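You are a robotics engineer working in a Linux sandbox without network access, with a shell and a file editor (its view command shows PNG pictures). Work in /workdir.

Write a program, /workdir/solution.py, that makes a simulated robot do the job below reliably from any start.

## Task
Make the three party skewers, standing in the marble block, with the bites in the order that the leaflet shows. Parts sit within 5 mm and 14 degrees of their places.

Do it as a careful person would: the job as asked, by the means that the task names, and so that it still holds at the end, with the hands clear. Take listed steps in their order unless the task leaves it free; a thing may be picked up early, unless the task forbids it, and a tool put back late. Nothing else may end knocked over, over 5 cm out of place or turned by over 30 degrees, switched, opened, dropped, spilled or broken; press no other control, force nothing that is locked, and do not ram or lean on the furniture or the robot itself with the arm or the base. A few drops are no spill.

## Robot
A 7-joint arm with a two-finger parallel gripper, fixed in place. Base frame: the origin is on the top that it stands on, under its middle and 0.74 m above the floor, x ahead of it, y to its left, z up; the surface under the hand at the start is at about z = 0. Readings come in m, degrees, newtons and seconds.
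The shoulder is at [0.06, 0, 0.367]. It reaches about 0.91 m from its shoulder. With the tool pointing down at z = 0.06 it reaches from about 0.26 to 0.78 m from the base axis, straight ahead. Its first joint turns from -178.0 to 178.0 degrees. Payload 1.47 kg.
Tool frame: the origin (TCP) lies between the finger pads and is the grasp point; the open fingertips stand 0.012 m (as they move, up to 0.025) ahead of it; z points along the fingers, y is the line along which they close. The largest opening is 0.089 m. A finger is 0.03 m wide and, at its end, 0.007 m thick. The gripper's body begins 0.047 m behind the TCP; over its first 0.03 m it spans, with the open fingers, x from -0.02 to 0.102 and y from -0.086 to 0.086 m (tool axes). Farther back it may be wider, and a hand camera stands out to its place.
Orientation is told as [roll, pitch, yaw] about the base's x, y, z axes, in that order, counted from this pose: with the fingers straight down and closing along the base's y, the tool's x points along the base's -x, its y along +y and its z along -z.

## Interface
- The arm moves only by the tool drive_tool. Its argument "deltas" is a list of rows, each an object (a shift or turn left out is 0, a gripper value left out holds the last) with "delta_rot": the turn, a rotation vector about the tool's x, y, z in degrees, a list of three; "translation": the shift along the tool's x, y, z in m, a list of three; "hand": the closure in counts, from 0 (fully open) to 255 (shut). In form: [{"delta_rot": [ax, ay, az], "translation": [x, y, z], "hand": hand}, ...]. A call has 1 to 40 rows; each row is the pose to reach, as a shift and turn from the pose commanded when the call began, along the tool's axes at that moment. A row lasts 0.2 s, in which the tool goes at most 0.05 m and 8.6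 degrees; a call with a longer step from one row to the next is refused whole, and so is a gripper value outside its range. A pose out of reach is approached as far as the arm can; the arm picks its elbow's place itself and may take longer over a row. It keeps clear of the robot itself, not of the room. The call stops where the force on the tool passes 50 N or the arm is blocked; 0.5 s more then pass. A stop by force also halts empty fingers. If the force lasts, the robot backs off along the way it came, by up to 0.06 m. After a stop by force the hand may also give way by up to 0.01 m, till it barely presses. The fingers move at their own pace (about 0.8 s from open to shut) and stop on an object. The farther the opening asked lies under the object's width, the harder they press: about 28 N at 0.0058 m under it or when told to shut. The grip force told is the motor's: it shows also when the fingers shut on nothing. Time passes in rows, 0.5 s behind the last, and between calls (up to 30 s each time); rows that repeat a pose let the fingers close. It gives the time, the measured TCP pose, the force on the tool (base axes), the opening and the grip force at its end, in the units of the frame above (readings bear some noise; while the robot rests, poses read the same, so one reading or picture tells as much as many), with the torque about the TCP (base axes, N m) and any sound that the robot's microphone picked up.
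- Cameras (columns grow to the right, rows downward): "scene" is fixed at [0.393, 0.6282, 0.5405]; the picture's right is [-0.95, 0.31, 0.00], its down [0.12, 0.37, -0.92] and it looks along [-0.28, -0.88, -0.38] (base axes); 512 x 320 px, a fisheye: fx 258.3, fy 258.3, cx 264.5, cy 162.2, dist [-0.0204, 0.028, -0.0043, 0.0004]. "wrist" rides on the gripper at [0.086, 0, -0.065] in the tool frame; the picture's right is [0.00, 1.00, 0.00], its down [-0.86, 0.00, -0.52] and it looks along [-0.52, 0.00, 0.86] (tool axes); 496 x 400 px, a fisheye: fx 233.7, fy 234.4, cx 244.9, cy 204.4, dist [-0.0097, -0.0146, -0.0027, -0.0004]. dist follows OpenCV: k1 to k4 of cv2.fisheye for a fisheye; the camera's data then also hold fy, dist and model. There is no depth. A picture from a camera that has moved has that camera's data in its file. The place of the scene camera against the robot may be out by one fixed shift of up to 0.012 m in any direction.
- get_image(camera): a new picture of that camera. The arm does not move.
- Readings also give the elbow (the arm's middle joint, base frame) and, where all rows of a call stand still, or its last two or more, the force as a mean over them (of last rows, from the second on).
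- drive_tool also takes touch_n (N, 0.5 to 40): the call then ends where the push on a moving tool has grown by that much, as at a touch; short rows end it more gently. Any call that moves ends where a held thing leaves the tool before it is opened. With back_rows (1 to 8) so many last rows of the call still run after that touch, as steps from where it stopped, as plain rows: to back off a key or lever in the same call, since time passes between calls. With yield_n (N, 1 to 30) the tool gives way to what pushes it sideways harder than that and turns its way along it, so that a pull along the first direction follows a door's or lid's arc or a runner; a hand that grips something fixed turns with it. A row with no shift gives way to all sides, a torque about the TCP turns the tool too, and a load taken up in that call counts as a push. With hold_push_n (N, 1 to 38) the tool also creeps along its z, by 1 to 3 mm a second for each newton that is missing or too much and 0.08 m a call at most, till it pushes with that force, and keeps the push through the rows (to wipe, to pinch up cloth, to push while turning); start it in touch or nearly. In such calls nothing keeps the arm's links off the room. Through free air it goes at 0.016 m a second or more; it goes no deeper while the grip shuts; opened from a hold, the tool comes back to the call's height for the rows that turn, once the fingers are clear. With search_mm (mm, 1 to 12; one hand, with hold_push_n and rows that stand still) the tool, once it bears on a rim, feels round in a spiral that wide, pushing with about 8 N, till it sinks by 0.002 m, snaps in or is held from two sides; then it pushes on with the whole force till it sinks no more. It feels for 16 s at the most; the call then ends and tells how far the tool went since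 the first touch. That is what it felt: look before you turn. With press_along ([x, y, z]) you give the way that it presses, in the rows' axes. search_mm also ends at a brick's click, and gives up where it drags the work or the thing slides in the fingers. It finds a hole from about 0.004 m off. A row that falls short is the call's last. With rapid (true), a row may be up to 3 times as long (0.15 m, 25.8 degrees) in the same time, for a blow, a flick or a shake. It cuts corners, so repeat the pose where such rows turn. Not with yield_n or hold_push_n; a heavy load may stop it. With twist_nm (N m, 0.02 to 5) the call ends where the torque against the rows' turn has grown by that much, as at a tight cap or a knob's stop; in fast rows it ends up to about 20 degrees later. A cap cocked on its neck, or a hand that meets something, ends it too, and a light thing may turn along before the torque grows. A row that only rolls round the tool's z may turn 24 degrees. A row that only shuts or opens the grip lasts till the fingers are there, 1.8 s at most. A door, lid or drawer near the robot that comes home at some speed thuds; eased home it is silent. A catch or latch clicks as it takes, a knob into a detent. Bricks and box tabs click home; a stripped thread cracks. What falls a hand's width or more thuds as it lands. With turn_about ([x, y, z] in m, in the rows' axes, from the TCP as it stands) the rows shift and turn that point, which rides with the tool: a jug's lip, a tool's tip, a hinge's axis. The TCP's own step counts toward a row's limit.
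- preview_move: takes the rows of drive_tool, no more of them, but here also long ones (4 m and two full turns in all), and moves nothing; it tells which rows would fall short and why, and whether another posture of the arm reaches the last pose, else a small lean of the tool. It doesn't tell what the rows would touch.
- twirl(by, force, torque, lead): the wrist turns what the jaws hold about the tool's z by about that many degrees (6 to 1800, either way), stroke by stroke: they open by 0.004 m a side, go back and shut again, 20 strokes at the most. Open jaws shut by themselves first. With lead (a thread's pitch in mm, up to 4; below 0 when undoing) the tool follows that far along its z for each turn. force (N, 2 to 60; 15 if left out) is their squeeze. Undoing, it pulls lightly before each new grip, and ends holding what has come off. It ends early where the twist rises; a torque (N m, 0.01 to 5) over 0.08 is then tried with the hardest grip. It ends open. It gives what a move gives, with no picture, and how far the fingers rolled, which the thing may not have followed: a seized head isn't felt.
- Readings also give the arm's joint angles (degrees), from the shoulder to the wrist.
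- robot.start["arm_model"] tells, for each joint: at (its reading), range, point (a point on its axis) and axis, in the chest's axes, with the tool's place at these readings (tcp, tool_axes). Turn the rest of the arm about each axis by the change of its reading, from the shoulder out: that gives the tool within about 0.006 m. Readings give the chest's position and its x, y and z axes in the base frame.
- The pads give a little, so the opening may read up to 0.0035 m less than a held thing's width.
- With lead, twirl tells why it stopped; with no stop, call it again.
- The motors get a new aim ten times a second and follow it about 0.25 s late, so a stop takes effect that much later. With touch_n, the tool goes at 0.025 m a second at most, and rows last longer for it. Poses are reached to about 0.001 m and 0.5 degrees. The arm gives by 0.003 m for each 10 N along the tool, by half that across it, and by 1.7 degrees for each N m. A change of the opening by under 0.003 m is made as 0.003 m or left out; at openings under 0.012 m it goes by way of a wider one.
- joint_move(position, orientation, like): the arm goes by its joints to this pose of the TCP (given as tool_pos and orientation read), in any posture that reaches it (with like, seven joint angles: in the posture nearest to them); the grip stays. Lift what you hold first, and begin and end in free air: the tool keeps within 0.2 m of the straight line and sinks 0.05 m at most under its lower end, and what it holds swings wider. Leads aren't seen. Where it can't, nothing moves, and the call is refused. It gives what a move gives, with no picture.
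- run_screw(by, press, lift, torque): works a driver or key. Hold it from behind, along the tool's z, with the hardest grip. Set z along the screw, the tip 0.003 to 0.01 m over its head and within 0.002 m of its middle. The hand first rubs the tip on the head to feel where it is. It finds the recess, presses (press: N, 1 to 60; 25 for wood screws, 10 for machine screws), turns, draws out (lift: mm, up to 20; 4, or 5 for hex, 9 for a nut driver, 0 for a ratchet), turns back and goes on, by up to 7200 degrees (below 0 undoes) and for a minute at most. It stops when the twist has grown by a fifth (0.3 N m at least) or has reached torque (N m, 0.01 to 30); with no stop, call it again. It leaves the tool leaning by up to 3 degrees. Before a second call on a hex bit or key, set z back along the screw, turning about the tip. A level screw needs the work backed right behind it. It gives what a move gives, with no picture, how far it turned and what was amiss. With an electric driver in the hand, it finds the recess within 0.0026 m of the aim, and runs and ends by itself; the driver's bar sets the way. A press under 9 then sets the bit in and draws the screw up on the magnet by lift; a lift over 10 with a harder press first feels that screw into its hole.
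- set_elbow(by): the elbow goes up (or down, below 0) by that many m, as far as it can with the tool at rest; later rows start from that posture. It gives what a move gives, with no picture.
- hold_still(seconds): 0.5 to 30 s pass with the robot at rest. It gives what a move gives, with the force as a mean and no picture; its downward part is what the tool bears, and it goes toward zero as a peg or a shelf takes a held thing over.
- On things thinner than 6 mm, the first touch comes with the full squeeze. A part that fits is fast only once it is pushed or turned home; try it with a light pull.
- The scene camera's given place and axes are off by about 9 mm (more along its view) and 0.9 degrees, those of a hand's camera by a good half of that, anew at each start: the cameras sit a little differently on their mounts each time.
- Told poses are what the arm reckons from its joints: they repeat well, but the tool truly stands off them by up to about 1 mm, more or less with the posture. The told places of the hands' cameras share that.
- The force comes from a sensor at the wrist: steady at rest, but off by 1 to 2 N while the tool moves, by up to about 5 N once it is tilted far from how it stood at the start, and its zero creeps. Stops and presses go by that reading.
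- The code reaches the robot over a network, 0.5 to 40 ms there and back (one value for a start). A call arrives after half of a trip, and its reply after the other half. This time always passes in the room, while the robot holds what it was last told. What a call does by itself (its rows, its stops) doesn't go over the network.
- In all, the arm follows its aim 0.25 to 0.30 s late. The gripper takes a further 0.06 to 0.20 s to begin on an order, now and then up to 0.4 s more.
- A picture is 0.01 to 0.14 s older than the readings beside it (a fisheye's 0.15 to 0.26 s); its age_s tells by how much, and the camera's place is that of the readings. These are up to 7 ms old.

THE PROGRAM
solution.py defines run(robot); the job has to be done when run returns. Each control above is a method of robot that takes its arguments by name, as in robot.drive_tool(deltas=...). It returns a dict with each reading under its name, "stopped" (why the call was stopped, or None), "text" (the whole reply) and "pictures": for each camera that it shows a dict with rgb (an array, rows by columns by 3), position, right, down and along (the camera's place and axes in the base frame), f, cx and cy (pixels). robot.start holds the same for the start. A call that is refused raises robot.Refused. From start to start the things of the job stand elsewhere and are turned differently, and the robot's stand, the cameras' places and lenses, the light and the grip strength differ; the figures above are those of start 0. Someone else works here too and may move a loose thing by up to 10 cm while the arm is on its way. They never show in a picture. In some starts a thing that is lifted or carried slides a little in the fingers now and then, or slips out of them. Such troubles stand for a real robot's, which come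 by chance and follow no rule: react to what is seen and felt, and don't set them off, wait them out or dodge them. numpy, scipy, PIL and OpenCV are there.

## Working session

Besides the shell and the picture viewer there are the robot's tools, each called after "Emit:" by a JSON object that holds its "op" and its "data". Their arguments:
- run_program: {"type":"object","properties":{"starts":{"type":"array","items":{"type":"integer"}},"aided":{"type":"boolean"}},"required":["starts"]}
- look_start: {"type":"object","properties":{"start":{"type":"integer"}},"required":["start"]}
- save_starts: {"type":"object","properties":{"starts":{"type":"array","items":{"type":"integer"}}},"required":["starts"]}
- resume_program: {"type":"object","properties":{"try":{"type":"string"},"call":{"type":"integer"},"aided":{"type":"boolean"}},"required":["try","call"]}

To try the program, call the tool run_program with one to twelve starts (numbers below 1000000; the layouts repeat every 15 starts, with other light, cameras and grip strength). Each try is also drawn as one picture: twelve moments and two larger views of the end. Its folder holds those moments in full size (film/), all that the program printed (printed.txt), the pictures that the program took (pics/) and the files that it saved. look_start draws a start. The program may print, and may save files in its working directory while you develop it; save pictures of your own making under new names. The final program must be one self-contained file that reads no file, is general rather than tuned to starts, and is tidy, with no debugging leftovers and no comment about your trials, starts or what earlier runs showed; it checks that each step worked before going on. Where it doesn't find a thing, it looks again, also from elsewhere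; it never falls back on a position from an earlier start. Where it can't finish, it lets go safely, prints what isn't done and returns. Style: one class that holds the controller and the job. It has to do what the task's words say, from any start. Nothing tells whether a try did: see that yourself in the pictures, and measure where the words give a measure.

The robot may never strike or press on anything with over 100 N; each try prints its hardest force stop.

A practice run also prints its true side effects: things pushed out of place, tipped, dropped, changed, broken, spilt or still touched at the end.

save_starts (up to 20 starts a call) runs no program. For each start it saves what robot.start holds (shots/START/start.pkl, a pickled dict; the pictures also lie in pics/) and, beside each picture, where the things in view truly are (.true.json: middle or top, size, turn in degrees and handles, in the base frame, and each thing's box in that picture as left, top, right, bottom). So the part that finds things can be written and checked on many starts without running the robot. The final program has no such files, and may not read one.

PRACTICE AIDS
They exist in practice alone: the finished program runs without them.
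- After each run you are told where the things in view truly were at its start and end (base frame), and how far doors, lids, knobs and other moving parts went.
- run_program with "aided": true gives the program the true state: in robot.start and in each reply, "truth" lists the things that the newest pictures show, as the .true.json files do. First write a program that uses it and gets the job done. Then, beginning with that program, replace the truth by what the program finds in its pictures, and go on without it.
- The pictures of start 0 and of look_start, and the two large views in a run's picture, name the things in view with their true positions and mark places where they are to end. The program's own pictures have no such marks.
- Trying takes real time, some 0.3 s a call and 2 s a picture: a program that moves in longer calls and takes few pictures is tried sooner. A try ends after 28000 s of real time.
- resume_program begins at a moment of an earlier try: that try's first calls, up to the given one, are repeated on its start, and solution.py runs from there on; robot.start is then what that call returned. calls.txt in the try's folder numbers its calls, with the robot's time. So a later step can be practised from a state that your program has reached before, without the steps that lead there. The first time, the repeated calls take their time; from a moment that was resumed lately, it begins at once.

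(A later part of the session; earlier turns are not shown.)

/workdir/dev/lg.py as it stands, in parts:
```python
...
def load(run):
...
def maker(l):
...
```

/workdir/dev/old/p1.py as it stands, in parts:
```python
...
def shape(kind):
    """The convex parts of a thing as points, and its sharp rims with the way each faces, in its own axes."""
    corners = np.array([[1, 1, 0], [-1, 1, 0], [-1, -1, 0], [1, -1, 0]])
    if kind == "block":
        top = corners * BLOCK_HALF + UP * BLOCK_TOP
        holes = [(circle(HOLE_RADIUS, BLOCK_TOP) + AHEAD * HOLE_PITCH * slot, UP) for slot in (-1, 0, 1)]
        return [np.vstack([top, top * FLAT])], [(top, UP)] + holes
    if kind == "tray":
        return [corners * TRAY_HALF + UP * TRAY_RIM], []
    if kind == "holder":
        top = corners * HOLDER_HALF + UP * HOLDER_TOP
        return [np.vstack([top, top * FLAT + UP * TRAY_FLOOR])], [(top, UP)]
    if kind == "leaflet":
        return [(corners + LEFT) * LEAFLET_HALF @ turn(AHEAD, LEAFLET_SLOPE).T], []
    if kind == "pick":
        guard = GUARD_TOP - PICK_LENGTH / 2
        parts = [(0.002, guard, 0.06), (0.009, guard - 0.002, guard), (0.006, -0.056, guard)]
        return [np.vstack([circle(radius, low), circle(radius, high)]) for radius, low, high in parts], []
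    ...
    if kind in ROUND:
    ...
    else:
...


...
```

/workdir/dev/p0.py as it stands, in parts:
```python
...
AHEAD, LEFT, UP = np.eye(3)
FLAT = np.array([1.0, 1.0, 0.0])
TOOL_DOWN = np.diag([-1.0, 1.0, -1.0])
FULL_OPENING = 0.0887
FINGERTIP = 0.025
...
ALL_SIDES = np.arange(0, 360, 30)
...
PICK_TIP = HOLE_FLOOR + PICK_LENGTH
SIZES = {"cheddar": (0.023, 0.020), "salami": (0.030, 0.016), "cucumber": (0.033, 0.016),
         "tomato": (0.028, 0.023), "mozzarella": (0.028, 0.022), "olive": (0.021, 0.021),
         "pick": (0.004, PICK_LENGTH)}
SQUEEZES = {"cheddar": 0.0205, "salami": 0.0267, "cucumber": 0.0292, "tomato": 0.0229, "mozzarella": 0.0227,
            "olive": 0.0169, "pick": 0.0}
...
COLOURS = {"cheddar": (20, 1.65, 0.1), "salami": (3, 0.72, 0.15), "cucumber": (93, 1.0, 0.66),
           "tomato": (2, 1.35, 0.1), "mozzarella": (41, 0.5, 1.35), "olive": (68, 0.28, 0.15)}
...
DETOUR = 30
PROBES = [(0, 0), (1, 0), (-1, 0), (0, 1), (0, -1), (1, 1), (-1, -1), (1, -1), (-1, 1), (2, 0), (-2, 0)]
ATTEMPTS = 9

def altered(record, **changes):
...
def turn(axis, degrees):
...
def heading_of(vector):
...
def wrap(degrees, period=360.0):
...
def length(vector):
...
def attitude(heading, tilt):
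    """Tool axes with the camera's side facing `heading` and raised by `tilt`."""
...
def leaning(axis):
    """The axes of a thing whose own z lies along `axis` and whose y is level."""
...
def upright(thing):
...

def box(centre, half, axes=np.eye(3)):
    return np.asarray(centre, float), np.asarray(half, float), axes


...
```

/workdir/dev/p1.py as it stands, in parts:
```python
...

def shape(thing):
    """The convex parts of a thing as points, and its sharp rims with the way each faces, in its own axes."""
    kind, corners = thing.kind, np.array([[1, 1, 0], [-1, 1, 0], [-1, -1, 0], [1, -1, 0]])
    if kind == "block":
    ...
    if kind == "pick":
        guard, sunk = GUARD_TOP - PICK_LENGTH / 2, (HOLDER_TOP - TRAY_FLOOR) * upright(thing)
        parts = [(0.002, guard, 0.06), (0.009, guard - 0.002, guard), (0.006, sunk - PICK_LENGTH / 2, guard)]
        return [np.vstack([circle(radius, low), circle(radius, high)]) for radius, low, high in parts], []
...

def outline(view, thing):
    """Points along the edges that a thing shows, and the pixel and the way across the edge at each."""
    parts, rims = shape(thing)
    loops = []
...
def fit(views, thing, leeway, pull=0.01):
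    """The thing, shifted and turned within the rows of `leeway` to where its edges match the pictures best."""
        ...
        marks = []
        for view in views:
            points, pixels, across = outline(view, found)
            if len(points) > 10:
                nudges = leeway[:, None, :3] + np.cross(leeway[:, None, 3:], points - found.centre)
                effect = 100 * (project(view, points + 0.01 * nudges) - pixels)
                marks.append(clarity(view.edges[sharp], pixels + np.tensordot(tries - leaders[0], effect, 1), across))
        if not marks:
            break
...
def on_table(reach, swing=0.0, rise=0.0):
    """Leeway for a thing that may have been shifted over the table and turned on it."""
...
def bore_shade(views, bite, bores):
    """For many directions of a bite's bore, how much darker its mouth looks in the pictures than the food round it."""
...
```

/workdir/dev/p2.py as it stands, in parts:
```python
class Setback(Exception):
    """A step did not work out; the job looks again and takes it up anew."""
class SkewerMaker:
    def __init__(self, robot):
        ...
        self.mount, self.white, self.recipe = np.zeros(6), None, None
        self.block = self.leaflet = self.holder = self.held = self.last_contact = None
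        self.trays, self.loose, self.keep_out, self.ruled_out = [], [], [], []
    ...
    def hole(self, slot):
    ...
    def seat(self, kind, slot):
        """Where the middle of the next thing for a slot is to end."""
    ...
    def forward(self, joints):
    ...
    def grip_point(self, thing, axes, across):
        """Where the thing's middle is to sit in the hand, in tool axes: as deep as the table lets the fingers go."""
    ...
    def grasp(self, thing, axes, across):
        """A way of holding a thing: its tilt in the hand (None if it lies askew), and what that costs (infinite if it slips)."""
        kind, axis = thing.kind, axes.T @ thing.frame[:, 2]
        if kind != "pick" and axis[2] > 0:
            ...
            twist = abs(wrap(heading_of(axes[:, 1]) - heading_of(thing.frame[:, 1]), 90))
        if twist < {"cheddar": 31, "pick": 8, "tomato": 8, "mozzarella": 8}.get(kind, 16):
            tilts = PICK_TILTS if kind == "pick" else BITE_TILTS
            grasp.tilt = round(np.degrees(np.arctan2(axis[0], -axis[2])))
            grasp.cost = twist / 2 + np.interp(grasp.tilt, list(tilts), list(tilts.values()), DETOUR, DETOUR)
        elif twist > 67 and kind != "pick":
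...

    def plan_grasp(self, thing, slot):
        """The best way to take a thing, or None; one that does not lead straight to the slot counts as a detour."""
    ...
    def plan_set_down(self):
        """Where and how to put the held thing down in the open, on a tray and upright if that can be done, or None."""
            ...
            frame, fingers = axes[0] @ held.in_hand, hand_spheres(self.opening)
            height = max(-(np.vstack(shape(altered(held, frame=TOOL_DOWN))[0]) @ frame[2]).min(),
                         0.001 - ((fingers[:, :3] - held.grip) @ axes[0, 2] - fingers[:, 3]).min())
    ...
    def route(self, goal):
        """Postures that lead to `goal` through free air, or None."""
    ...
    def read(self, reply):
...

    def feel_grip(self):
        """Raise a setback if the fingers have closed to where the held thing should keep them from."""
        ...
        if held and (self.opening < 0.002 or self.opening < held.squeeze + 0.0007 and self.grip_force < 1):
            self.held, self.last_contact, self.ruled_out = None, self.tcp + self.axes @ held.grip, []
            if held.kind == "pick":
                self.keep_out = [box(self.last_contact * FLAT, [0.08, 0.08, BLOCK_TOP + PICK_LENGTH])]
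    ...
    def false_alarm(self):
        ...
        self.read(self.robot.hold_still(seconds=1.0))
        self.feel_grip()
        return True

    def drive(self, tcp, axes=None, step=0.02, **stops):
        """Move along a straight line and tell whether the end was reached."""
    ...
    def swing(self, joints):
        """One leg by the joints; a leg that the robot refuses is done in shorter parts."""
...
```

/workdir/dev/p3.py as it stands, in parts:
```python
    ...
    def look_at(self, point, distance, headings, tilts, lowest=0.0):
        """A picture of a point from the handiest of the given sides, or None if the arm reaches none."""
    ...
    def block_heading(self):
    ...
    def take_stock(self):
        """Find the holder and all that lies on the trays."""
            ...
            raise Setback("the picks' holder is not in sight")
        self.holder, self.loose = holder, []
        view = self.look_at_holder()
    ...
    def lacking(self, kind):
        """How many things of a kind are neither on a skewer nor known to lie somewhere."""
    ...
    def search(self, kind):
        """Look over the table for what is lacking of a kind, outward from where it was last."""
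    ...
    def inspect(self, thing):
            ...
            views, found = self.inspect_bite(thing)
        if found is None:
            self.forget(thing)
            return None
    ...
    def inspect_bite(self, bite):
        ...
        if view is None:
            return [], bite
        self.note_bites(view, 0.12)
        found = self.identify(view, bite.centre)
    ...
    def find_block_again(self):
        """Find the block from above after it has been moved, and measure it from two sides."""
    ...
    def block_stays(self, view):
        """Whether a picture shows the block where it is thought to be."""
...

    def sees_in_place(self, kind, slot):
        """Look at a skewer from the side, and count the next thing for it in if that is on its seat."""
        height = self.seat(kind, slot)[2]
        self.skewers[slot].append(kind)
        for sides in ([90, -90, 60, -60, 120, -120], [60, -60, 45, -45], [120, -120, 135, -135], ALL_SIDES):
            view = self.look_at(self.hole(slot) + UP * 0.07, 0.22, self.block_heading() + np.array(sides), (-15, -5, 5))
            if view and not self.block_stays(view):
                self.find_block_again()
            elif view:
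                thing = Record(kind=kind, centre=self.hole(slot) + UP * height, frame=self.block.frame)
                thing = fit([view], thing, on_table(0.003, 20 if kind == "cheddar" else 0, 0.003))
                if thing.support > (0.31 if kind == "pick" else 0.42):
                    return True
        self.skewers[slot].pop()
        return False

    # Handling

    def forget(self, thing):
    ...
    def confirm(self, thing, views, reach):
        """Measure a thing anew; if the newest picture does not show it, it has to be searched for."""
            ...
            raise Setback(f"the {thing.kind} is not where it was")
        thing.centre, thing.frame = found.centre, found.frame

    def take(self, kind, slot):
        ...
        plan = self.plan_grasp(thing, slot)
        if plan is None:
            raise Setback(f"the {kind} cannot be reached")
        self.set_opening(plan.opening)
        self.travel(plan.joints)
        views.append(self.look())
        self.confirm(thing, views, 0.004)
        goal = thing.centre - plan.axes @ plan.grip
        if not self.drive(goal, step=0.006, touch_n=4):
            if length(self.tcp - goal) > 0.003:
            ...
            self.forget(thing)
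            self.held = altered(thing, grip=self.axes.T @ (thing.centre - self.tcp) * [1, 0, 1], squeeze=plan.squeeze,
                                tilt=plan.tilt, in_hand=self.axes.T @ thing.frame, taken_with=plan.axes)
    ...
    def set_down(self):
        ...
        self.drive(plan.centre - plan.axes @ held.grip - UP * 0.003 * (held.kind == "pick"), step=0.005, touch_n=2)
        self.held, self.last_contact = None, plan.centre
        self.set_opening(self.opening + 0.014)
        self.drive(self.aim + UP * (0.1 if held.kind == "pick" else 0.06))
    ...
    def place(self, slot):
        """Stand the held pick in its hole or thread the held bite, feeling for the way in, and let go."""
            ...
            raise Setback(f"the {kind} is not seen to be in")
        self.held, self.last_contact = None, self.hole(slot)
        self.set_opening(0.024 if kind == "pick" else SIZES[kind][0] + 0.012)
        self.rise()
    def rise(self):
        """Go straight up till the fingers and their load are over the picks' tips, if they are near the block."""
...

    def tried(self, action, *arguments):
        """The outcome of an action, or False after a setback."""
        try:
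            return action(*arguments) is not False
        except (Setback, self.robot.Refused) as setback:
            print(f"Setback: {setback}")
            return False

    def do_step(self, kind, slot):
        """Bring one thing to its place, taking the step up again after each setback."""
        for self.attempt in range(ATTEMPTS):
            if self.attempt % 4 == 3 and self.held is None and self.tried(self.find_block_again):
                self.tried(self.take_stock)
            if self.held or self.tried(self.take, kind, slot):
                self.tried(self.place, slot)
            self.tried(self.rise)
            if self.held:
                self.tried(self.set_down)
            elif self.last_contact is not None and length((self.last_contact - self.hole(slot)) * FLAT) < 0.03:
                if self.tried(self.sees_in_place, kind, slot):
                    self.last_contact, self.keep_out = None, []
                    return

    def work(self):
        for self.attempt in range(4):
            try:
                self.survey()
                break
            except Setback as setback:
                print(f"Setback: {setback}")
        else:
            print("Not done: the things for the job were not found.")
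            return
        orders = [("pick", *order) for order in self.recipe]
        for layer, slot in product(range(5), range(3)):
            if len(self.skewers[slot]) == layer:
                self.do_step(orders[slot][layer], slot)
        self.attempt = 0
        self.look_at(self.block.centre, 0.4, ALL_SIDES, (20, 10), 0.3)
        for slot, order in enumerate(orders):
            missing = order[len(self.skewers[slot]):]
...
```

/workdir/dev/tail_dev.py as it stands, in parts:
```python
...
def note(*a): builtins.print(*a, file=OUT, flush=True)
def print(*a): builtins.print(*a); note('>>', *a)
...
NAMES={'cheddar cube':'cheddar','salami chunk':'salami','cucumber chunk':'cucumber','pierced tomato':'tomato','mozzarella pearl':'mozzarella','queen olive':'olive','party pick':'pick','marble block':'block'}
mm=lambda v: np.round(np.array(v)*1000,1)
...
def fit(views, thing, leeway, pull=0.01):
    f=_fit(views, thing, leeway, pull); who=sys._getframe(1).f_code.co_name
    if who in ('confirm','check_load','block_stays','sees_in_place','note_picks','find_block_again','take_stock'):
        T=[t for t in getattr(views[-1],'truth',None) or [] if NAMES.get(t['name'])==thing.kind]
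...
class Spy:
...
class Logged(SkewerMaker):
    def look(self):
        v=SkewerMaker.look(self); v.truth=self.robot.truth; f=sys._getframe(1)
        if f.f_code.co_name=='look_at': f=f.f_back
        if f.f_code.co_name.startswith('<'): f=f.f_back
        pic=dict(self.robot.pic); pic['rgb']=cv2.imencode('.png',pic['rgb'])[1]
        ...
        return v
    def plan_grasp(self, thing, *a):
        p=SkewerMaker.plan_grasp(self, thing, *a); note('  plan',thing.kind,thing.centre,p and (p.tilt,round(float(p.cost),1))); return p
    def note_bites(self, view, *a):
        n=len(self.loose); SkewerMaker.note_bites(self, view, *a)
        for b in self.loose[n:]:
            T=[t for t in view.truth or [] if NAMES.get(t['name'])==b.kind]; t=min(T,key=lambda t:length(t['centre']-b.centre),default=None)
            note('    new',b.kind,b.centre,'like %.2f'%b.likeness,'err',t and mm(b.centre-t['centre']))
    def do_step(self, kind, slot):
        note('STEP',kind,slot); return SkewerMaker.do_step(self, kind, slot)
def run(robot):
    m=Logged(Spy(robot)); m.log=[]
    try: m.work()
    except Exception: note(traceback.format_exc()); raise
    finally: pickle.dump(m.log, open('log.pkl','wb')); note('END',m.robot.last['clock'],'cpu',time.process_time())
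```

```bash
cd /workdir/dev; cat > ed.py <<'E'
class F:
    def __init__(s,n): s.n=n; s.t=open(n).read()
    def __enter__(s): return s
    def __exit__(s,e,*a):
        if e is None: open(s.n,'w').write(s.t)
    def sub(s,a,b,new):
        assert s.t.count(a)==1,(a,s.t.count(a)); i=s.t.index(a); j=s.t.index(b,i) if b else len(s.t); s.t=s.t[:i]+new+s.t[j:]
    def rep(s,a,b):
        assert s.t.count(a)==1,(a,s.t.count(a)); s.t=s.t.replace(a,b)
E
python - <<'E'
from ed import F
with F('p0.py') as f:
    f.rep('ATTEMPTS = 9','ATTEMPTS = 12')
    f.rep('def box(centre','''def seating(thing, axes):
    """By how much a thing's axis leans along the fingers' faces, and how far it is twisted out of them, in degrees."""
    axis = axes.T @ thing.frame[:, 2]
    if thing.kind != "pick" and axis[2] > 0:
        axis = -axis
    twist = np.degrees(np.arcsin(min(abs(axis[1]), 1)))
    if thing.kind == "cheddar" and upright(thing):
        twist = abs(wrap(heading_of(axes[:, 1]) - heading_of(thing.frame[:, 1]), 90))
    return round(np.degrees(np.arctan2(axis[0], -axis[2]))), twist


def box(centre''')
with F('p1.py') as f:
    f.rep('def shape(thing):','def shape(kind, standing=False):')
    f.rep('kind, corners = thing.kind, np.array','corners = np.array')
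    f.rep('* upright(thing)\n','* standing\n')
    f.rep('parts, rims = shape(thing)','parts, rims = shape(thing.kind, upright(thing))')
with F('p2.py') as f:
    f.rep('shape(altered(held, frame=TOOL_DOWN))','shape(held.kind)')
    f.rep('self.held = self.last_contact = None','self.held = self.last_contact = self.let_go_at = None')
    f.sub('        kind, axis = thing.kind, axes.T','        if twist < {','''        kind, (tilt, twist) = thing.kind, seating(thing, axes)
        grasp = Record(axes=axes, grip=self.grip_point(thing, axes, across), squeeze=SQUEEZES[kind], tilt=None, cost=DETOUR + 10)
''')
    f.rep('''            grasp.tilt = round(np.degrees(np.arctan2(axis[0], -axis[2])))
            grasp.cost = twist / 2 + np.interp(grasp.tilt, list''','''            grasp.tilt, grasp.cost = tilt, twist / 2 + np.interp(tilt, list''')
    f.rep('''            self.held, self.last_contact, self.ruled_out = None, self.tcp + self.axes @ held.grip, []
''','''            self.release()
''')
    f.rep('''    def feel_grip(self):''','''    def release(self):
        """Note that the held thing leaves the hand here."""
        self.last_contact = self.let_go_at = self.tcp + self.axes @ self.held.grip
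        self.held, self.ruled_out = None, []

    def feel_grip(self):''')
with F('p3.py') as f:
    f.rep('''        for view in views:
            self.note_bites(view)
        for kind in SIZES:
            self.search(kind)
        self.keep_out = []
''','''        for view in views:
            self.note_bites(view)
        if self.lacking("pick") <= 0:
            self.keep_out = []
        for kind in ["pick", *COLOURS]:
            self.search(kind)
''')
    f.rep('self.holder, self.loose = holder, []','self.holder, self.loose, self.ruled_out = holder, [], []')
    f.rep('''        if found is None:
            self.forget(thing)''','''        if found is None or any(other is not thing and length(other.centre - found.centre) < 0.01 for other in self.loose):
            self.forget(thing)''')
    f.rep('            return [], bite\n','            return [], bite if bite.likeness > 0.45 else None\n')
    f.sub('    def sees_in_place','    # Handling','''    def sees_in_place(self, kind, slot):
        """Look at a skewer from the side, and tell whether the next thing for it is on its seat."""
        for sides in ([90, -90, 60, -60, 120, -120], [60, -60, 45, -45], [120, -120, 135, -135], ALL_SIDES):
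            self.keep_out.append(box(self.hole(slot), [0.015, 0.015, PICK_TIP], self.block.frame))
            view = self.look_at(self.hole(slot) + UP * 0.07, 0.22, self.block_heading() + np.array(sides), (-15, -5, 5))
            self.keep_out.pop()
            if view and not self.block_stays(view):
                self.find_block_again()
            elif view:
                thing = Record(kind=kind, centre=self.seat(kind, slot), frame=self.block.frame)
                thing = fit([view], thing, on_table(0.003, 20 if kind == "cheddar" else 0, 0.003))
                if thing.support > (0.31 if kind == "pick" else 0.42):
                    return True
        return False

''')
    f.rep('thing.centre, thing.frame = found.centre, found.frame','thing.centre, thing.frame = found.centre, found.frame if upright(thing) else leaning(found.frame[:, 2])')
    f.rep('''        if plan is None:
            raise Setback(f"the {kind} cannot be reached")
''','''        if plan is None:
            self.forget(thing)
            self.ruled_out.append(thing.centre)
            raise Setback(f"the {kind} cannot be reached")
''')
    f.rep('''        self.confirm(thing, views, 0.004)
        goal = thing.centre - plan.axes @ plan.grip
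''','''        facing = heading_of(thing.frame[:, 1])
        self.confirm(thing, views, 0.004)
        axes = turn(UP, heading_of(thing.frame[:, 1]) - facing) @ plan.axes
        goal = thing.centre - axes @ plan.grip
        if not upright(thing):
            self.drive(goal + plan.rise, axes)
''')
    f.rep('if not self.drive(goal, step=0.006, touch_n=4):','if not self.drive(goal, axes, step=0.006, touch_n=4):')
    f.sub('''            self.held = altered(thing, grip''','''            self.feel_grip()
        except''','''            tilt = plan.tilt if plan.tilt is None or upright(thing) else seating(thing, axes)[0]
            self.held = altered(thing, grip=self.axes.T @ (thing.centre - self.tcp) * [1, 0, 1], squeeze=plan.squeeze, tilt=tilt,
                                in_hand=axes.T @ thing.frame if tilt is None else attitude(0, tilt).T, taken_with=axes)
''')
    f.rep('        self.held, self.last_contact = None, plan.centre\n','        self.release()\n')
    f.rep('        self.held, self.last_contact = None, self.hole(slot)\n','        self.release()\n')
    f.sub('    def tried',None,'''    def tried(self, action, *arguments):
        """Whether an action went through without a setback."""
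        try:
            action(*arguments)
        except (Setback, self.robot.Refused) as setback:
            print(f"Setback: {setback}")
            return False
        return True

    def advance(self, kind, slot):
        """Bring one thing to its place from whatever state the last attempt has left."""
        self.rise()
        if self.held:
            self.set_down()
        if self.let_go_at is None or length((self.let_go_at - self.hole(slot)) * FLAT) > 0.03:
            if self.attempt % 4 == 3:
                self.find_block_again()
                self.take_stock()
            self.take(kind, slot)
            self.place(slot)
        seated = self.sees_in_place(kind, slot)
        self.let_go_at = None
        if not seated:
            raise Setback(f"the {kind} is not on its seat")
        self.skewers[slot].append(kind)
        self.last_contact, self.keep_out = None, []

    def empty_hand(self):
        """Be rid of a load that has no place to go; if it cannot be set down properly, lower it till it touches."""
        self.rise()
        if self.held and not self.tried(self.set_down) and self.held:
            self.drive(self.aim * FLAT + UP * FINGERTIP, step=0.005, touch_n=2)
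            self.release()
            self.set_opening(self.opening + 0.014)
            self.drive(self.aim * FLAT + UP * 0.25)

    def persist(self, attempts, action, *arguments):
        for self.attempt in range(attempts):
            if self.tried(action, *arguments):
                return True
        return False

    def work(self):
        if not self.persist(4, self.survey):
            print("Not done: the things for the job were not found.")
            return
        orders = [("pick", *order) for order in self.recipe]
        for layer, slot in product(range(5), range(3)):
            if len(self.skewers[slot]) == layer and not self.persist(ATTEMPTS, self.advance, orders[slot][layer], slot):
                self.persist(3, self.empty_hand)
        self.persist(3, self.look_at, self.block.centre, 0.4, ALL_SIDES, (20, 10), 0.3)
        for slot, order in enumerate(orders):
            missing = order[len(self.skewers[slot]):]
            print(f"Skewer {slot + 1}: " + (f"not done, it lacks {', '.join(missing)}" if missing else ", ".join(order[1:])))
''')
with F('tail_dev.py') as f:
    f.rep("'find_block_again','take_stock'):","'find_block_again','take_stock','inspect_pick'):")
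    f.sub("    def plan_grasp","def run(","""    def plan_grasp(self, thing, *a):
        p=SkewerMaker.plan_grasp(self, thing, *a); note('  plan',thing.kind,thing.centre,p and (p.tilt,'lean %.0f'%np.degrees(np.arcsin(p.axes[2,0])),mm(p.grip),round(float(p.cost),1))); return p
    def err(self,b,truth):
        T=[t for t in truth or [] if NAMES.get(t['name'])==b.kind]; t=min(T,key=lambda t:length(t['centre']-b.centre),default=None)
        return (b.kind,b.centre,'like %.2f sup %.2f lean %.0f'%(b.likeness,b.support,np.degrees(np.arccos(min(1,b.frame[2,2])))),'err',t and mm(b.centre-t['centre']),t and t['tilt'])
    def note_bites(self, view, *a):
        n=len(self.loose); d=SkewerMaker.note_bites(self, view, *a)
        for b in self.loose[n:]: note('    new',*self.err(b,view.truth))
        for b in d[:3]: note('    doubt',*self.err(b,view.truth))
        return d
    def stray_pick(self, views, *a):
        p=SkewerMaker.stray_pick(self, views, *a); note('    stray',len(views),*self.err(p,views[-1].truth)); return p
    def inspect(self, thing):
        v=SkewerMaker.inspect(self, thing); note('   inspected',v and len(v),*self.err(thing,self.robot.truth),*(['shade %.2f'%bore_shade(v,thing,thing.frame[None,:,2])[0]] if v and thing.kind!='pick' else [])); return v
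    def set_opening(self,w):
        SkewerMaker.set_opening(self,w)
        if sys._getframe(1).f_code.co_name=='take' and self.grip_force>0.5 or w in SQUEEZES.values(): note('   grip',w,self.opening,self.grip_force)
    def set_down(self):
        note('  SET DOWN'); SkewerMaker.set_down(self)
    def advance(self, kind, slot):
        note('STEP',kind,slot,self.attempt); return SkewerMaker.advance(self, kind, slot)
""")
    f.rep("if f.f_code.co_name=='look_at': f=f.f_back\n        if f.f_code.co_name.startswith('<'): f=f.f_back","while f.f_code.co_name in('look_at','look_round') or f.f_code.co_name.startswith('<'): f=f.f_back")
E
cat > x_slip.py <<'E'

class Slipper(Logged):
    """Test harness: opens the fingers in mid-carry, as a slip would."""
    def travel(self, goal):
        if self.held and sys._getframe(1).f_code.co_name=='place' and self.attempt==0 and self.held.kind in KINDS and self.rng.random()<CHANCE:
            stops=self.route(goal); pts=[self.joints]+stops; u=self.rng.uniform(0.1,0.9)*len(stops); k=int(u)
            for j in stops[:k]: self.swing(j)
            self.swing(pts[k]+(pts[k+1]-pts[k])*(u-k))
            d=self.forward(pts[k+1][None])[0][0]-self.tcp; d=d/length(d)*min(self.rng.uniform(0,0.02),length(d)/5)
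            c=int(255*(1-(SIZES[self.held.kind][0]+0.008)/FULL_OPENING)); w=self.held.squeeze
            self.read(self.robot.drive_tool(deltas=[dict(translation=(self.aim_axes.T@d*k).tolist(),hand=c) for k in range(1,5)])); self.aim,self.aim_axes=self.tcp,self.axes
            note('DROP',self.held.kind,self.tcp); SkewerMaker.set_opening(self,w); self.read(self.robot.hold_still(seconds=1)); self.feel_grip()
        Logged.travel(self, goal)
def run(robot):
    m=Slipper(Spy(robot)); m.log=[]; m.rng=np.random.default_rng(int(abs(m.tcp[0])*1e5))
    try: m.work()
    except Exception: note(traceback.format_exc()); raise
    finally: pickle.dump(m.log, open('log.pkl','wb')); note('END',m.robot.last['clock'],'cpu',time.process_time())
KINDS=list(SIZES); CHANCE=0.6
E
cat > t_pg.py <<'E'
from lg import *
L=load('021_start208'); l=L[76]; m=maker(l)
th=[t for t in m.loose if t.kind=='cucumber'][0]; th.centre=np.array([0.259,0.4839,0.008])
t0=time.time(); p=m.plan_grasp(th,1); print(p, time.time()-t0)
for t in m.loose:
    t0=time.time(); p=m.plan_grasp(t,1); print(t.kind,t.centre,p and (p.tilt,p.cost,p.grip*1000), time.time()-t0)
m.held=altered(th,grip=np.array([0,0,0.018]),tilt=60,in_hand=attitude(0,60).T,taken_with=attitude(0,30)); m.loose=[t for t in m.loose if t is not th]; m.opening=0.031
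t0=time.time(); print(m.plan_set_down(),time.time()-t0)
E
python t_pg.py
```

```text
namespace(axes=array([[ 0.  ,  1.  , -0.  ],
       [ 0.94, -0.  , -0.34],
       [-0.34,  0.  , -0.94]]), grip=array([0.  , 0.  , 0.02]), squeeze=0.0292, tilt=-20, cost=np.float64(20.728019297150556), joints=array([ 71.56,  48.62,  -0.44,  84.51,  -6.56,  66.01, -15.11]), opening=0.042, rise=array([0.  , 0.02, 0.06])) 1.2034657001495361
tomato [0.25 0.02 0.02] (-30, np.float64(6.925913193280962), array([ 7.  ,  0.  , 18.42])) 0.4661087989807129
mozzarella [0.34 0.03 0.02] (30, np.float64(4.634593303795876), array([-7.,  0., 19.])) 0.23225736618041992
olive [0.33 0.1  0.01] (30, np.float64(3.703949277276394), array([-7.  ,  0.  , 19.57])) 0.23446297645568848
olive [0.23 0.15 0.01] (-30, np.float64(6.444648096556596), array([ 7.  ,  0.  , 19.57])) 0.5623021125793457
cucumber [0.26 0.48 0.01] (-20, np.float64(20.728019297150556), array([ 0.  ,  0.  , 23.86])) 1.1169250011444092
namespace(centre=array([0.14, 0.41, 0.02]), axes=array([[ 0.56, -0.5 ,  0.66],
       [-0.32, -0.87, -0.38],
       [ 0.77,  0.  , -0.64]]), joints=array([101.38,  40.55,  -2.38, 109.26, -37.26,  71.12, 154.81])) 0.14503169059753418
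```

```bash
cd /workdir/dev && ls -la && wc -l p*.py && cat mk.sh tail.py tail_dev.py x_slip.py
```

```text
total 352
drwxr-xr-x 3 agent agent  4096 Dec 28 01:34 .
drwxr-xr-x 9 agent agent  4096 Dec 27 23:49 ..
-rw-r--r-- 1 agent agent 12002 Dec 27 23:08 a1.py
-rw-r--r-- 1 agent agent  3091 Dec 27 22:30 a2.py
-rw-r--r-- 1 agent agent  2022 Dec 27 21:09 base.py
-rw-r--r-- 1 agent agent   176 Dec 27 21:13 cal0.npy
-rw-r--r-- 1 agent agent  2414 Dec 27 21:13 cal1.py
-rw-r--r-- 1 agent agent  1750 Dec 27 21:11 cam.py
-rw-r--r-- 1 agent agent  2696 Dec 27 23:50 col1.py
-rw-r--r-- 1 agent agent   598 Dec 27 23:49 ds.py
-rw-r--r-- 1 agent agent  1188 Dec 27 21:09 e1.py
-rw-r--r-- 1 agent agent  1200 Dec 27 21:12 e2.py
-rw-r--r-- 1 agent agent  1913 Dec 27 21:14 e3.py
-rw-r--r-- 1 agent agent  2592 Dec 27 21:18 e4.py
-rw-r--r-- 1 agent agent   402 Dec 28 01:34 ed.py
-rw-r--r-- 1 agent agent  2247 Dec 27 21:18 kin.py
-rw-r--r-- 1 agent agent   782 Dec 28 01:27 lg.py
-rw-r--r-- 1 agent agent 14285 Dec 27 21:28 m1.py
-rw-r--r-- 1 agent agent 18129 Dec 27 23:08 m2.py
-rwxr-xr-x 1 agent agent   215 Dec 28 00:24 mk.sh
-rw-r--r-- 1 agent agent   932 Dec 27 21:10 mont.py
drwxr-xr-x 2 agent agent  4096 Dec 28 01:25 old
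-rw-r--r-- 1 agent agent  5642 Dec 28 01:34 p0.py
-rw-r--r-- 1 agent agent 25260 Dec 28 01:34 p1.py
-rw-r--r-- 1 agent agent 21566 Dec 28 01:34 p2.py
-rw-r--r-- 1 agent agent 27464 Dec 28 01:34 p3.py
-rw-r--r-- 1 agent agent   349 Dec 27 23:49 pack.py
-rw-r--r-- 1 agent agent   546 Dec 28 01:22 rep.py
-rw-r--r-- 1 agent agent   957 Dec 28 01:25 t_att.py
-rw-r--r-- 1 agent agent  1465 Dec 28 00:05 t_bite.py
-rw-r--r-- 1 agent agent   570 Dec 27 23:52 t_block.py
-rw-r--r-- 1 agent agent  1144 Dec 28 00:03 t_cal.py
-rw-r--r-- 1 agent agent  3031 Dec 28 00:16 t_chk.py
-rw-r--r-- 1 agent agent   464 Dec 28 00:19 t_chk2.py
-rw-r--r-- 1 agent agent  1444 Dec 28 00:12 t_col.py
-rw-r--r-- 1 agent agent  1212 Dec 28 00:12 t_col2.py
-rw-r--r-- 1 agent agent  2137 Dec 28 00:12 t_det.py
-rw-r--r-- 1 agent agent   631 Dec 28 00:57 t_drop0.py
-rw-r--r-- 1 agent agent   376 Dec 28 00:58 t_drop1.py
-rw-r--r-- 1 agent agent   982 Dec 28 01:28 t_fp.py
-rw-r--r-- 1 agent agent   744 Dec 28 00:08 t_leaf0.py
-rw-r--r-- 1 agent agent  1394 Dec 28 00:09 t_leaf1.py
-rw-r--r-- 1 agent agent   567 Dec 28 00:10 t_leaf2.py
-rw-r--r-- 1 agent agent   660 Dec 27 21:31 t_near.py
-rw-r--r-- 1 agent agent   580 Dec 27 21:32 t_near2.py
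-rw-r--r-- 1 agent agent   570 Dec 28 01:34 t_pg.py
-rw-r--r-- 1 agent agent   872 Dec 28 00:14 t_pk.py
-rw-r--r-- 1 agent agent  1003 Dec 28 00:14 t_pk2.py
-rw-r--r-- 1 agent agent  1514 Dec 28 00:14 t_pk3.py
-rw-r--r-- 1 agent agent   605 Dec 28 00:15 t_pl.py
-rw-r--r-- 1 agent agent  2161 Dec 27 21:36 t_plan.py
-rw-r--r-- 1 agent agent   298 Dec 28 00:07 t_show.py
-rw-r--r-- 1 agent agent   635 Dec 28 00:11 t_tray.py
-rw-r--r-- 1 agent agent  1039 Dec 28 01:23 t_x.py
-rw-r--r-- 1 agent agent    48 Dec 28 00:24 tail.py
-rw-r--r-- 1 agent agent  4915 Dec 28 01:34 tail_dev.py
-rw-r--r-- 1 agent agent   760 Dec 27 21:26 tr.py
-rw-r--r-- 1 agent agent  1994 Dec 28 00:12 vv.py
-rw-r--r-- 1 agent agent  2532 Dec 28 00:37 x_drop.py
-rw-r--r-- 1 agent agent  1368 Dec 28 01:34 x_slip.py
  138 p0.py
  426 p1.py
  365 p2.py
  495 p3.py
    6 pack.py
 1430 total
#!/bin/sh
cd /workdir/dev; cat p0.py > /tmp/s.py; echo >> /tmp/s.py; cat p1.py p2.py p3.py ${1:-tail.py} >> /tmp/s.py; python -m py_compile /tmp/s.py && cp /tmp/s.py /workdir/solution.py; wc -l /workdir/solution.py


def run(robot):
    SkewerMaker(robot).work()


import pickle, time, builtins, sys, traceback
OUT=open('out.txt','w')
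def note(*a): builtins.print(*a, file=OUT, flush=True)
def print(*a): builtins.print(*a); note('>>', *a)
np.set_printoptions(precision=4, suppress=True, linewidth=200)
NAMES={'cheddar cube':'cheddar','salami chunk':'salami','cucumber chunk':'cucumber','pierced tomato':'tomato','mozzarella pearl':'mozzarella','queen olive':'olive','party pick':'pick','marble block':'block'}
mm=lambda v: np.round(np.array(v)*1000,1)
_fit=fit
def fit(views, thing, leeway, pull=0.01):
    f=_fit(views, thing, leeway, pull); who=sys._getframe(1).f_code.co_name
    if who in ('confirm','check_load','block_stays','sees_in_place','note_picks','find_block_again','take_stock','inspect_pick'):
        T=[t for t in getattr(views[-1],'truth',None) or [] if NAMES.get(t['name'])==thing.kind]
        t=min(T,key=lambda t:length(t['centre']-f.centre),default=None)
        note('    fit',who,thing.kind,len(views),'sup %.2f'%f.support,'shift',mm(f.centre-thing.centre),*(['err',mm(f.centre-t['centre']+UP*0.016*(thing.kind=='block')),t['tilt']] if t else []))
    return f
_solve=solve_mount
def solve_mount(*a):
    r=_solve(*a); note('  mount',mm(r[0][:3]),np.degrees(r[0][3:]).round(2),r[2].round(2)); return r
class Spy:
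    def __init__(self, robot): self._r=robot; self.truth=None; self.calls=0
    def __getattr__(self, name):
        f=getattr(self._r,name)
        if name in('start','Refused'): return f
        def call(**k):
            try: r=f(**k)
            except self._r.Refused as e:
                note('   !! REFUSED',name,e,k if name=='joint_move' else ''); raise
            self.calls+=1
            if name=='get_image': self.truth=r.get('truth'); self.pic=r['pictures']['wrist']
            elif 'tool_pos' in r:
                self.last={a:b for a,b in r.items() if a not in('pictures','truth')}
                heard=[l for l in r['text'].split('\n') if 'heard' in l]
                if heard or r.get('stopped'): note('   !!',self.calls,r['clock'],(r.get('stopped') or '')[:60],heard,r['tool_pos'],r['ft_force'],r['grip_width'],r['gripper_force'])
            return r
        return call
class Logged(SkewerMaker):
    def look(self):
        v=SkewerMaker.look(self); v.truth=self.robot.truth; f=sys._getframe(1)
        while f.f_code.co_name in('look_at','look_round') or f.f_code.co_name.startswith('<'): f=f.f_back
        pic=dict(self.robot.pic); pic['rgb']=cv2.imencode('.png',pic['rgb'])[1]
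        cp=lambda r: r and Record(**vars(r))
        self.log.append(dict(tag=f.f_code.co_name,pic=pic,truth=v.truth,last=self.robot.last,mount=self.mount,white=self.white,block=cp(self.block),held=cp(self.held),leaflet=cp(self.leaflet),holder=cp(self.holder),trays=self.trays,loose=[cp(t) for t in self.loose],skewers=[list(s) for s in self.skewers],call=self.robot.calls))
        note('  look',len(self.log)-1,f.f_code.co_name,'call',self.robot.calls,'t',self.robot.last['clock'],'J',self.joints.round())
        return v
    def plan_grasp(self, thing, *a):
        p=SkewerMaker.plan_grasp(self, thing, *a); note('  plan',thing.kind,thing.centre,p and (p.tilt,'lean %.0f'%np.degrees(np.arcsin(p.axes[2,0])),mm(p.grip),round(float(p.cost),1))); return p
    def err(self,b,truth):
        T=[t for t in truth or [] if NAMES.get(t['name'])==b.kind]; t=min(T,key=lambda t:length(t['centre']-b.centre),default=None)
        return (b.kind,b.centre,'like %.2f sup %.2f lean %.0f'%(b.likeness,b.support,np.degrees(np.arccos(min(1,b.frame[2,2])))),'err',t and mm(b.centre-t['centre']),t and t['tilt'])
    def note_bites(self, view, *a):
        n=len(self.loose); d=SkewerMaker.note_bites(self, view, *a)
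        for b in self.loose[n:]: note('    new',*self.err(b,view.truth))
        for b in d[:3]: note('    doubt',*self.err(b,view.truth))
        return d
    def stray_pick(self, views, *a):
        p=SkewerMaker.stray_pick(self, views, *a); note('    stray',len(views),*self.err(p,views[-1].truth)); return p
    def inspect(self, thing):
        v=SkewerMaker.inspect(self, thing); note('   inspected',v and len(v),*self.err(thing,self.robot.truth),*(['shade %.2f'%bore_shade(v,thing,thing.frame[None,:,2])[0]] if v and thing.kind!='pick' else [])); return v
    def set_opening(self,w):
        SkewerMaker.set_opening(self,w)
        if sys._getframe(1).f_code.co_name=='take' and self.grip_force>0.5 or w in SQUEEZES.values(): note('   grip',w,self.opening,self.grip_force)
    def set_down(self):
        note('  SET DOWN'); SkewerMaker.set_down(self)
    def advance(self, kind, slot):
        note('STEP',kind,slot,self.attempt); return SkewerMaker.advance(self, kind, slot)
def run(robot):
    m=Logged(Spy(robot)); m.log=[]
    try: m.work()
    except Exception: note(traceback.format_exc()); raise
    finally: pickle.dump(m.log, open('log.pkl','wb')); note('END',m.robot.last['clock'],'cpu',time.process_time())

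class Slipper(Logged):
    """Test harness: opens the fingers in mid-carry, as a slip would."""
    def travel(self, goal):
        if self.held and sys._getframe(1).f_code.co_name=='place' and self.attempt==0 and self.held.kind in KINDS and self.rng.random()<CHANCE:
            stops=self.route(goal); pts=[self.joints]+stops; u=self.rng.uniform(0.1,0.9)*len(stops); k=int(u)
            for j in stops[:k]: self.swing(j)
            self.swing(pts[k]+(pts[k+1]-pts[k])*(u-k))
            d=self.forward(pts[k+1][None])[0][0]-self.tcp; d=d/length(d)*min(self.rng.uniform(0,0.02),length(d)/5)
            c=int(255*(1-(SIZES[self.held.kind][0]+0.008)/FULL_OPENING)); w=self.held.squeeze
            self.read(self.robot.drive_tool(deltas=[dict(translation=(self.aim_axes.T@d*k).tolist(),hand=c) for k in range(1,5)])); self.aim,self.aim_axes=self.tcp,self.axes
            note('DROP',self.held.kind,self.tcp); SkewerMaker.set_opening(self,w); self.read(self.robot.hold_still(seconds=1)); self.feel_grip()
        Logged.travel(self, goal)
def run(robot):
    m=Slipper(Spy(robot)); m.log=[]; m.rng=np.random.default_rng(int(abs(m.tcp[0])*1e5))
    try: m.work()
    except Exception: note(traceback.format_exc()); raise
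    finally: pickle.dump(m.log, open('log.pkl','wb')); note('END',m.robot.last['clock'],'cpu',time.process_time())
KINDS=list(SIZES); CHANCE=0.6
```

```bash
cd /workdir/dev && cat p0.py
```

```text
from itertools import product
from types import SimpleNamespace as Record

import cv2
import numpy as np
from scipy.ndimage import map_coordinates
from scipy.optimize import least_squares
from scipy.sparse.csgraph import dijkstra
from scipy.spatial.transform import Rotation

AHEAD, LEFT, UP = np.eye(3)
FLAT = np.array([1.0, 1.0, 0.0])
TOOL_DOWN = np.diag([-1.0, 1.0, -1.0])
FULL_OPENING = 0.0887
FINGERTIP = 0.025
FINGER_HALF_WIDTH = 0.015
PALM = -0.047
CAMERA_IN_TOOL = np.array([0.086, 0.0, -0.065])
CAMERA_SIGHT = np.array([-0.516, 0.0, 0.857])
SURVEY_HEIGHT = 0.33
ALL_SIDES = np.arange(0, 360, 30)

TRAY_HALF = np.array([0.11, 0.14, 0.0])
TRAY_FLOOR, TRAY_RIM = 0.004, 0.011
TRAY_TINT = np.array([-0.23, -0.31])
HOLDER_HALF = np.array([0.085, 0.015, 0.0])
HOLDER_TOP, HOLDER_PITCH = 0.018, 0.06
BLOCK_HALF = np.array([0.105, 0.0375, 0.016])
BLOCK_TOP = 0.032
HOLE_PITCH, HOLE_RADIUS, HOLE_FLOOR = 0.0702, 0.0064, 0.008
PICK_LENGTH, GUARD_TOP = 0.14, 0.04
PICK_TIP = HOLE_FLOOR + PICK_LENGTH
SIZES = {"cheddar": (0.023, 0.020), "salami": (0.030, 0.016), "cucumber": (0.033, 0.016),
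         "tomato": (0.028, 0.023), "mozzarella": (0.028, 0.022), "olive": (0.021, 0.021),
         "pick": (0.004, PICK_LENGTH)}
SQUEEZES = {"cheddar": 0.0205, "salami": 0.0267, "cucumber": 0.0292, "tomato": 0.0229, "mozzarella": 0.0227,
            "olive": 0.0169, "pick": 0.0}
ROUND = ("tomato", "mozzarella", "olive")
BORES = {"cheddar": 0.0065, "salami": 0.0075, "cucumber": 0.0075, "tomato": 0.008, "mozzarella": 0.008, "olive": 0.008}
COLOURS = {"cheddar": (20, 1.65, 0.1), "salami": (3, 0.72, 0.15), "cucumber": (93, 1.0, 0.66),
           "tomato": (2, 1.35, 0.1), "mozzarella": (41, 0.5, 1.35), "olive": (68, 0.28, 0.15)}
CUCUMBER_RIND = (100, 0.08, 0.04)
LEAFLET_HALF = np.array([0.21, 0.15, 0.0])
LEAFLET_SLOPE = 60.5
DRAWN_SCALE, DRAWN_SLANT = 0.4, 0.1
PRINTED = {"cheddar": (0.63, 0.36, 0.18), "salami": (0.38, 0.18, 0.17), "cucumber": (0.22, 0.26, 0.18),
           "tomato": (0.6, 0.19, 0.17), "mozzarella": (0.74, 0.72, 0.67), "olive": (0.37, 0.35, 0.19)}
ORDERS = list(product(PRINTED, repeat=4))
GRASP_LEANS = (30, 0, 38, 10, 20, -10, -20, -30, -38, 50, -50)
BITE_TILTS = {-60: 14, -38: 6, -30: 4, -20: 5, -10: 7, 0: 7, 10: 6, 20: 3, 30: 0, 38: 1, 50: 5, 60: 7, 78: 12}
PICK_TILTS = {-60: 14, -35: 6, -20: 3, -10: 1.5, 0: 0, 10: 0.5, 20: 1.5, 30: 2.5, 60: 7, 90: 14}
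DETOUR = 30
PROBES = [(0, 0), (1, 0), (-1, 0), (0, 1), (0, -1), (1, 1), (-1, -1), (1, -1), (-1, 1), (2, 0), (-2, 0)]
ATTEMPTS = 12


def altered(record, **changes):
    return Record(**{**vars(record), **changes})


def turn(axis, degrees):
    cross = np.cross(np.eye(3), axis)
    angle = np.radians(degrees)[..., None, None]
    return np.eye(3) + np.sin(angle) * cross + (1 - np.cos(angle)) * (cross @ cross)


def compass(heading):
    return turn(UP, heading) @ AHEAD


def heading_of(vector):
    return np.degrees(np.arctan2(vector[..., 1], vector[..., 0]))


def wrap(degrees, period=360.0):
    return (degrees + period / 2) % period - period / 2


def length(vector):
    return np.linalg.norm(vector, axis=-1)


def attitude(heading, tilt):
    """Tool axes with the camera's side facing `heading` and raised by `tilt`."""
    return turn(UP, np.add(heading, 180.0)) @ TOOL_DOWN @ turn(LEFT, tilt)


def leaning(axis):
    """The axes of a thing whose own z lies along `axis` and whose y is level."""
    return turn(UP, heading_of(axis)) @ turn(LEFT, np.degrees(np.arccos(np.clip(axis[..., 2], -1, 1))))


def upright(thing):
    return thing.frame[2, 2] > 0.985


def seating(thing, axes):
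    """By how much a thing's axis leans along the fingers' faces, and how far it is twisted out of them, in degrees."""
    axis = axes.T @ thing.frame[:, 2]
    if thing.kind != "pick" and axis[2] > 0:
        axis = -axis
    twist = np.degrees(np.arcsin(min(abs(axis[1]), 1)))
    if thing.kind == "cheddar" and upright(thing):
        twist = abs(wrap(heading_of(axes[:, 1]) - heading_of(thing.frame[:, 1]), 90))
    return round(np.degrees(np.arctan2(axis[0], -axis[2]))), twist


def box(centre, half, axes=np.eye(3)):
    return np.asarray(centre, float), np.asarray(half, float), axes


def bounds(thing):
    width, height = SIZES[thing.kind]
    return box(thing.centre, np.maximum([width / 2, width / 2, height / 2], 0.006), thing.frame)


def distance_from(boxes, points):
    """How far each point lies outside the nearest box; negative inside."""
    least = np.full(points.shape[:-1], np.inf)
    for centre, half, axes in boxes:
        beyond = np.abs((points - centre) @ axes) - half
        least = np.minimum(least, length(np.maximum(beyond, 0)) + np.minimum(beyond.max(-1), 0))
    return least


def hand_spheres(opening):
    """Spheres (x, y, z, radius) that cover the hand and wrist, in tool axes."""
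    side = [(x, opening / 2 + 0.004, z, 0.0045) for x in (-0.011, 0, 0.011) for z in (0.021, 0.011)]
    side += [(x, opening / 2 + 0.008, z, 0.008) for x in (-0.008, 0.008) for z in (-0.001, -0.015)]
    side += [(x, opening / 2 + 0.022, z, 0.011) for x in (-0.005, 0.005) for z in (-0.025, -0.04)]
    side += [(x, y, -0.06, 0.013) for x in (-0.01, 0.01) for y in (0.008, 0.024, 0.04)]
    side += [(0, opening / 2 + 0.033, -0.06, 0.01), (0, 0.027, -0.085, 0.029), (0, 0.018, -0.115, 0.035),
             (-0.046, 0.012, -0.092, 0.017), (-0.046, 0.012, -0.114, 0.017)]
    middle = [(0, 0, -0.085, 0.029), (0.05, 0, -0.118, 0.009), (0.067, 0, -0.104, 0.009), (0.089, 0, -0.081, 0.023)]
    middle += [(0, 0, z, 0.044) for z in (-0.15, -0.19, -0.23, -0.255)]
    return np.array(side + [(x, -y, z, r) for x, y, z, r in side] + middle)
```

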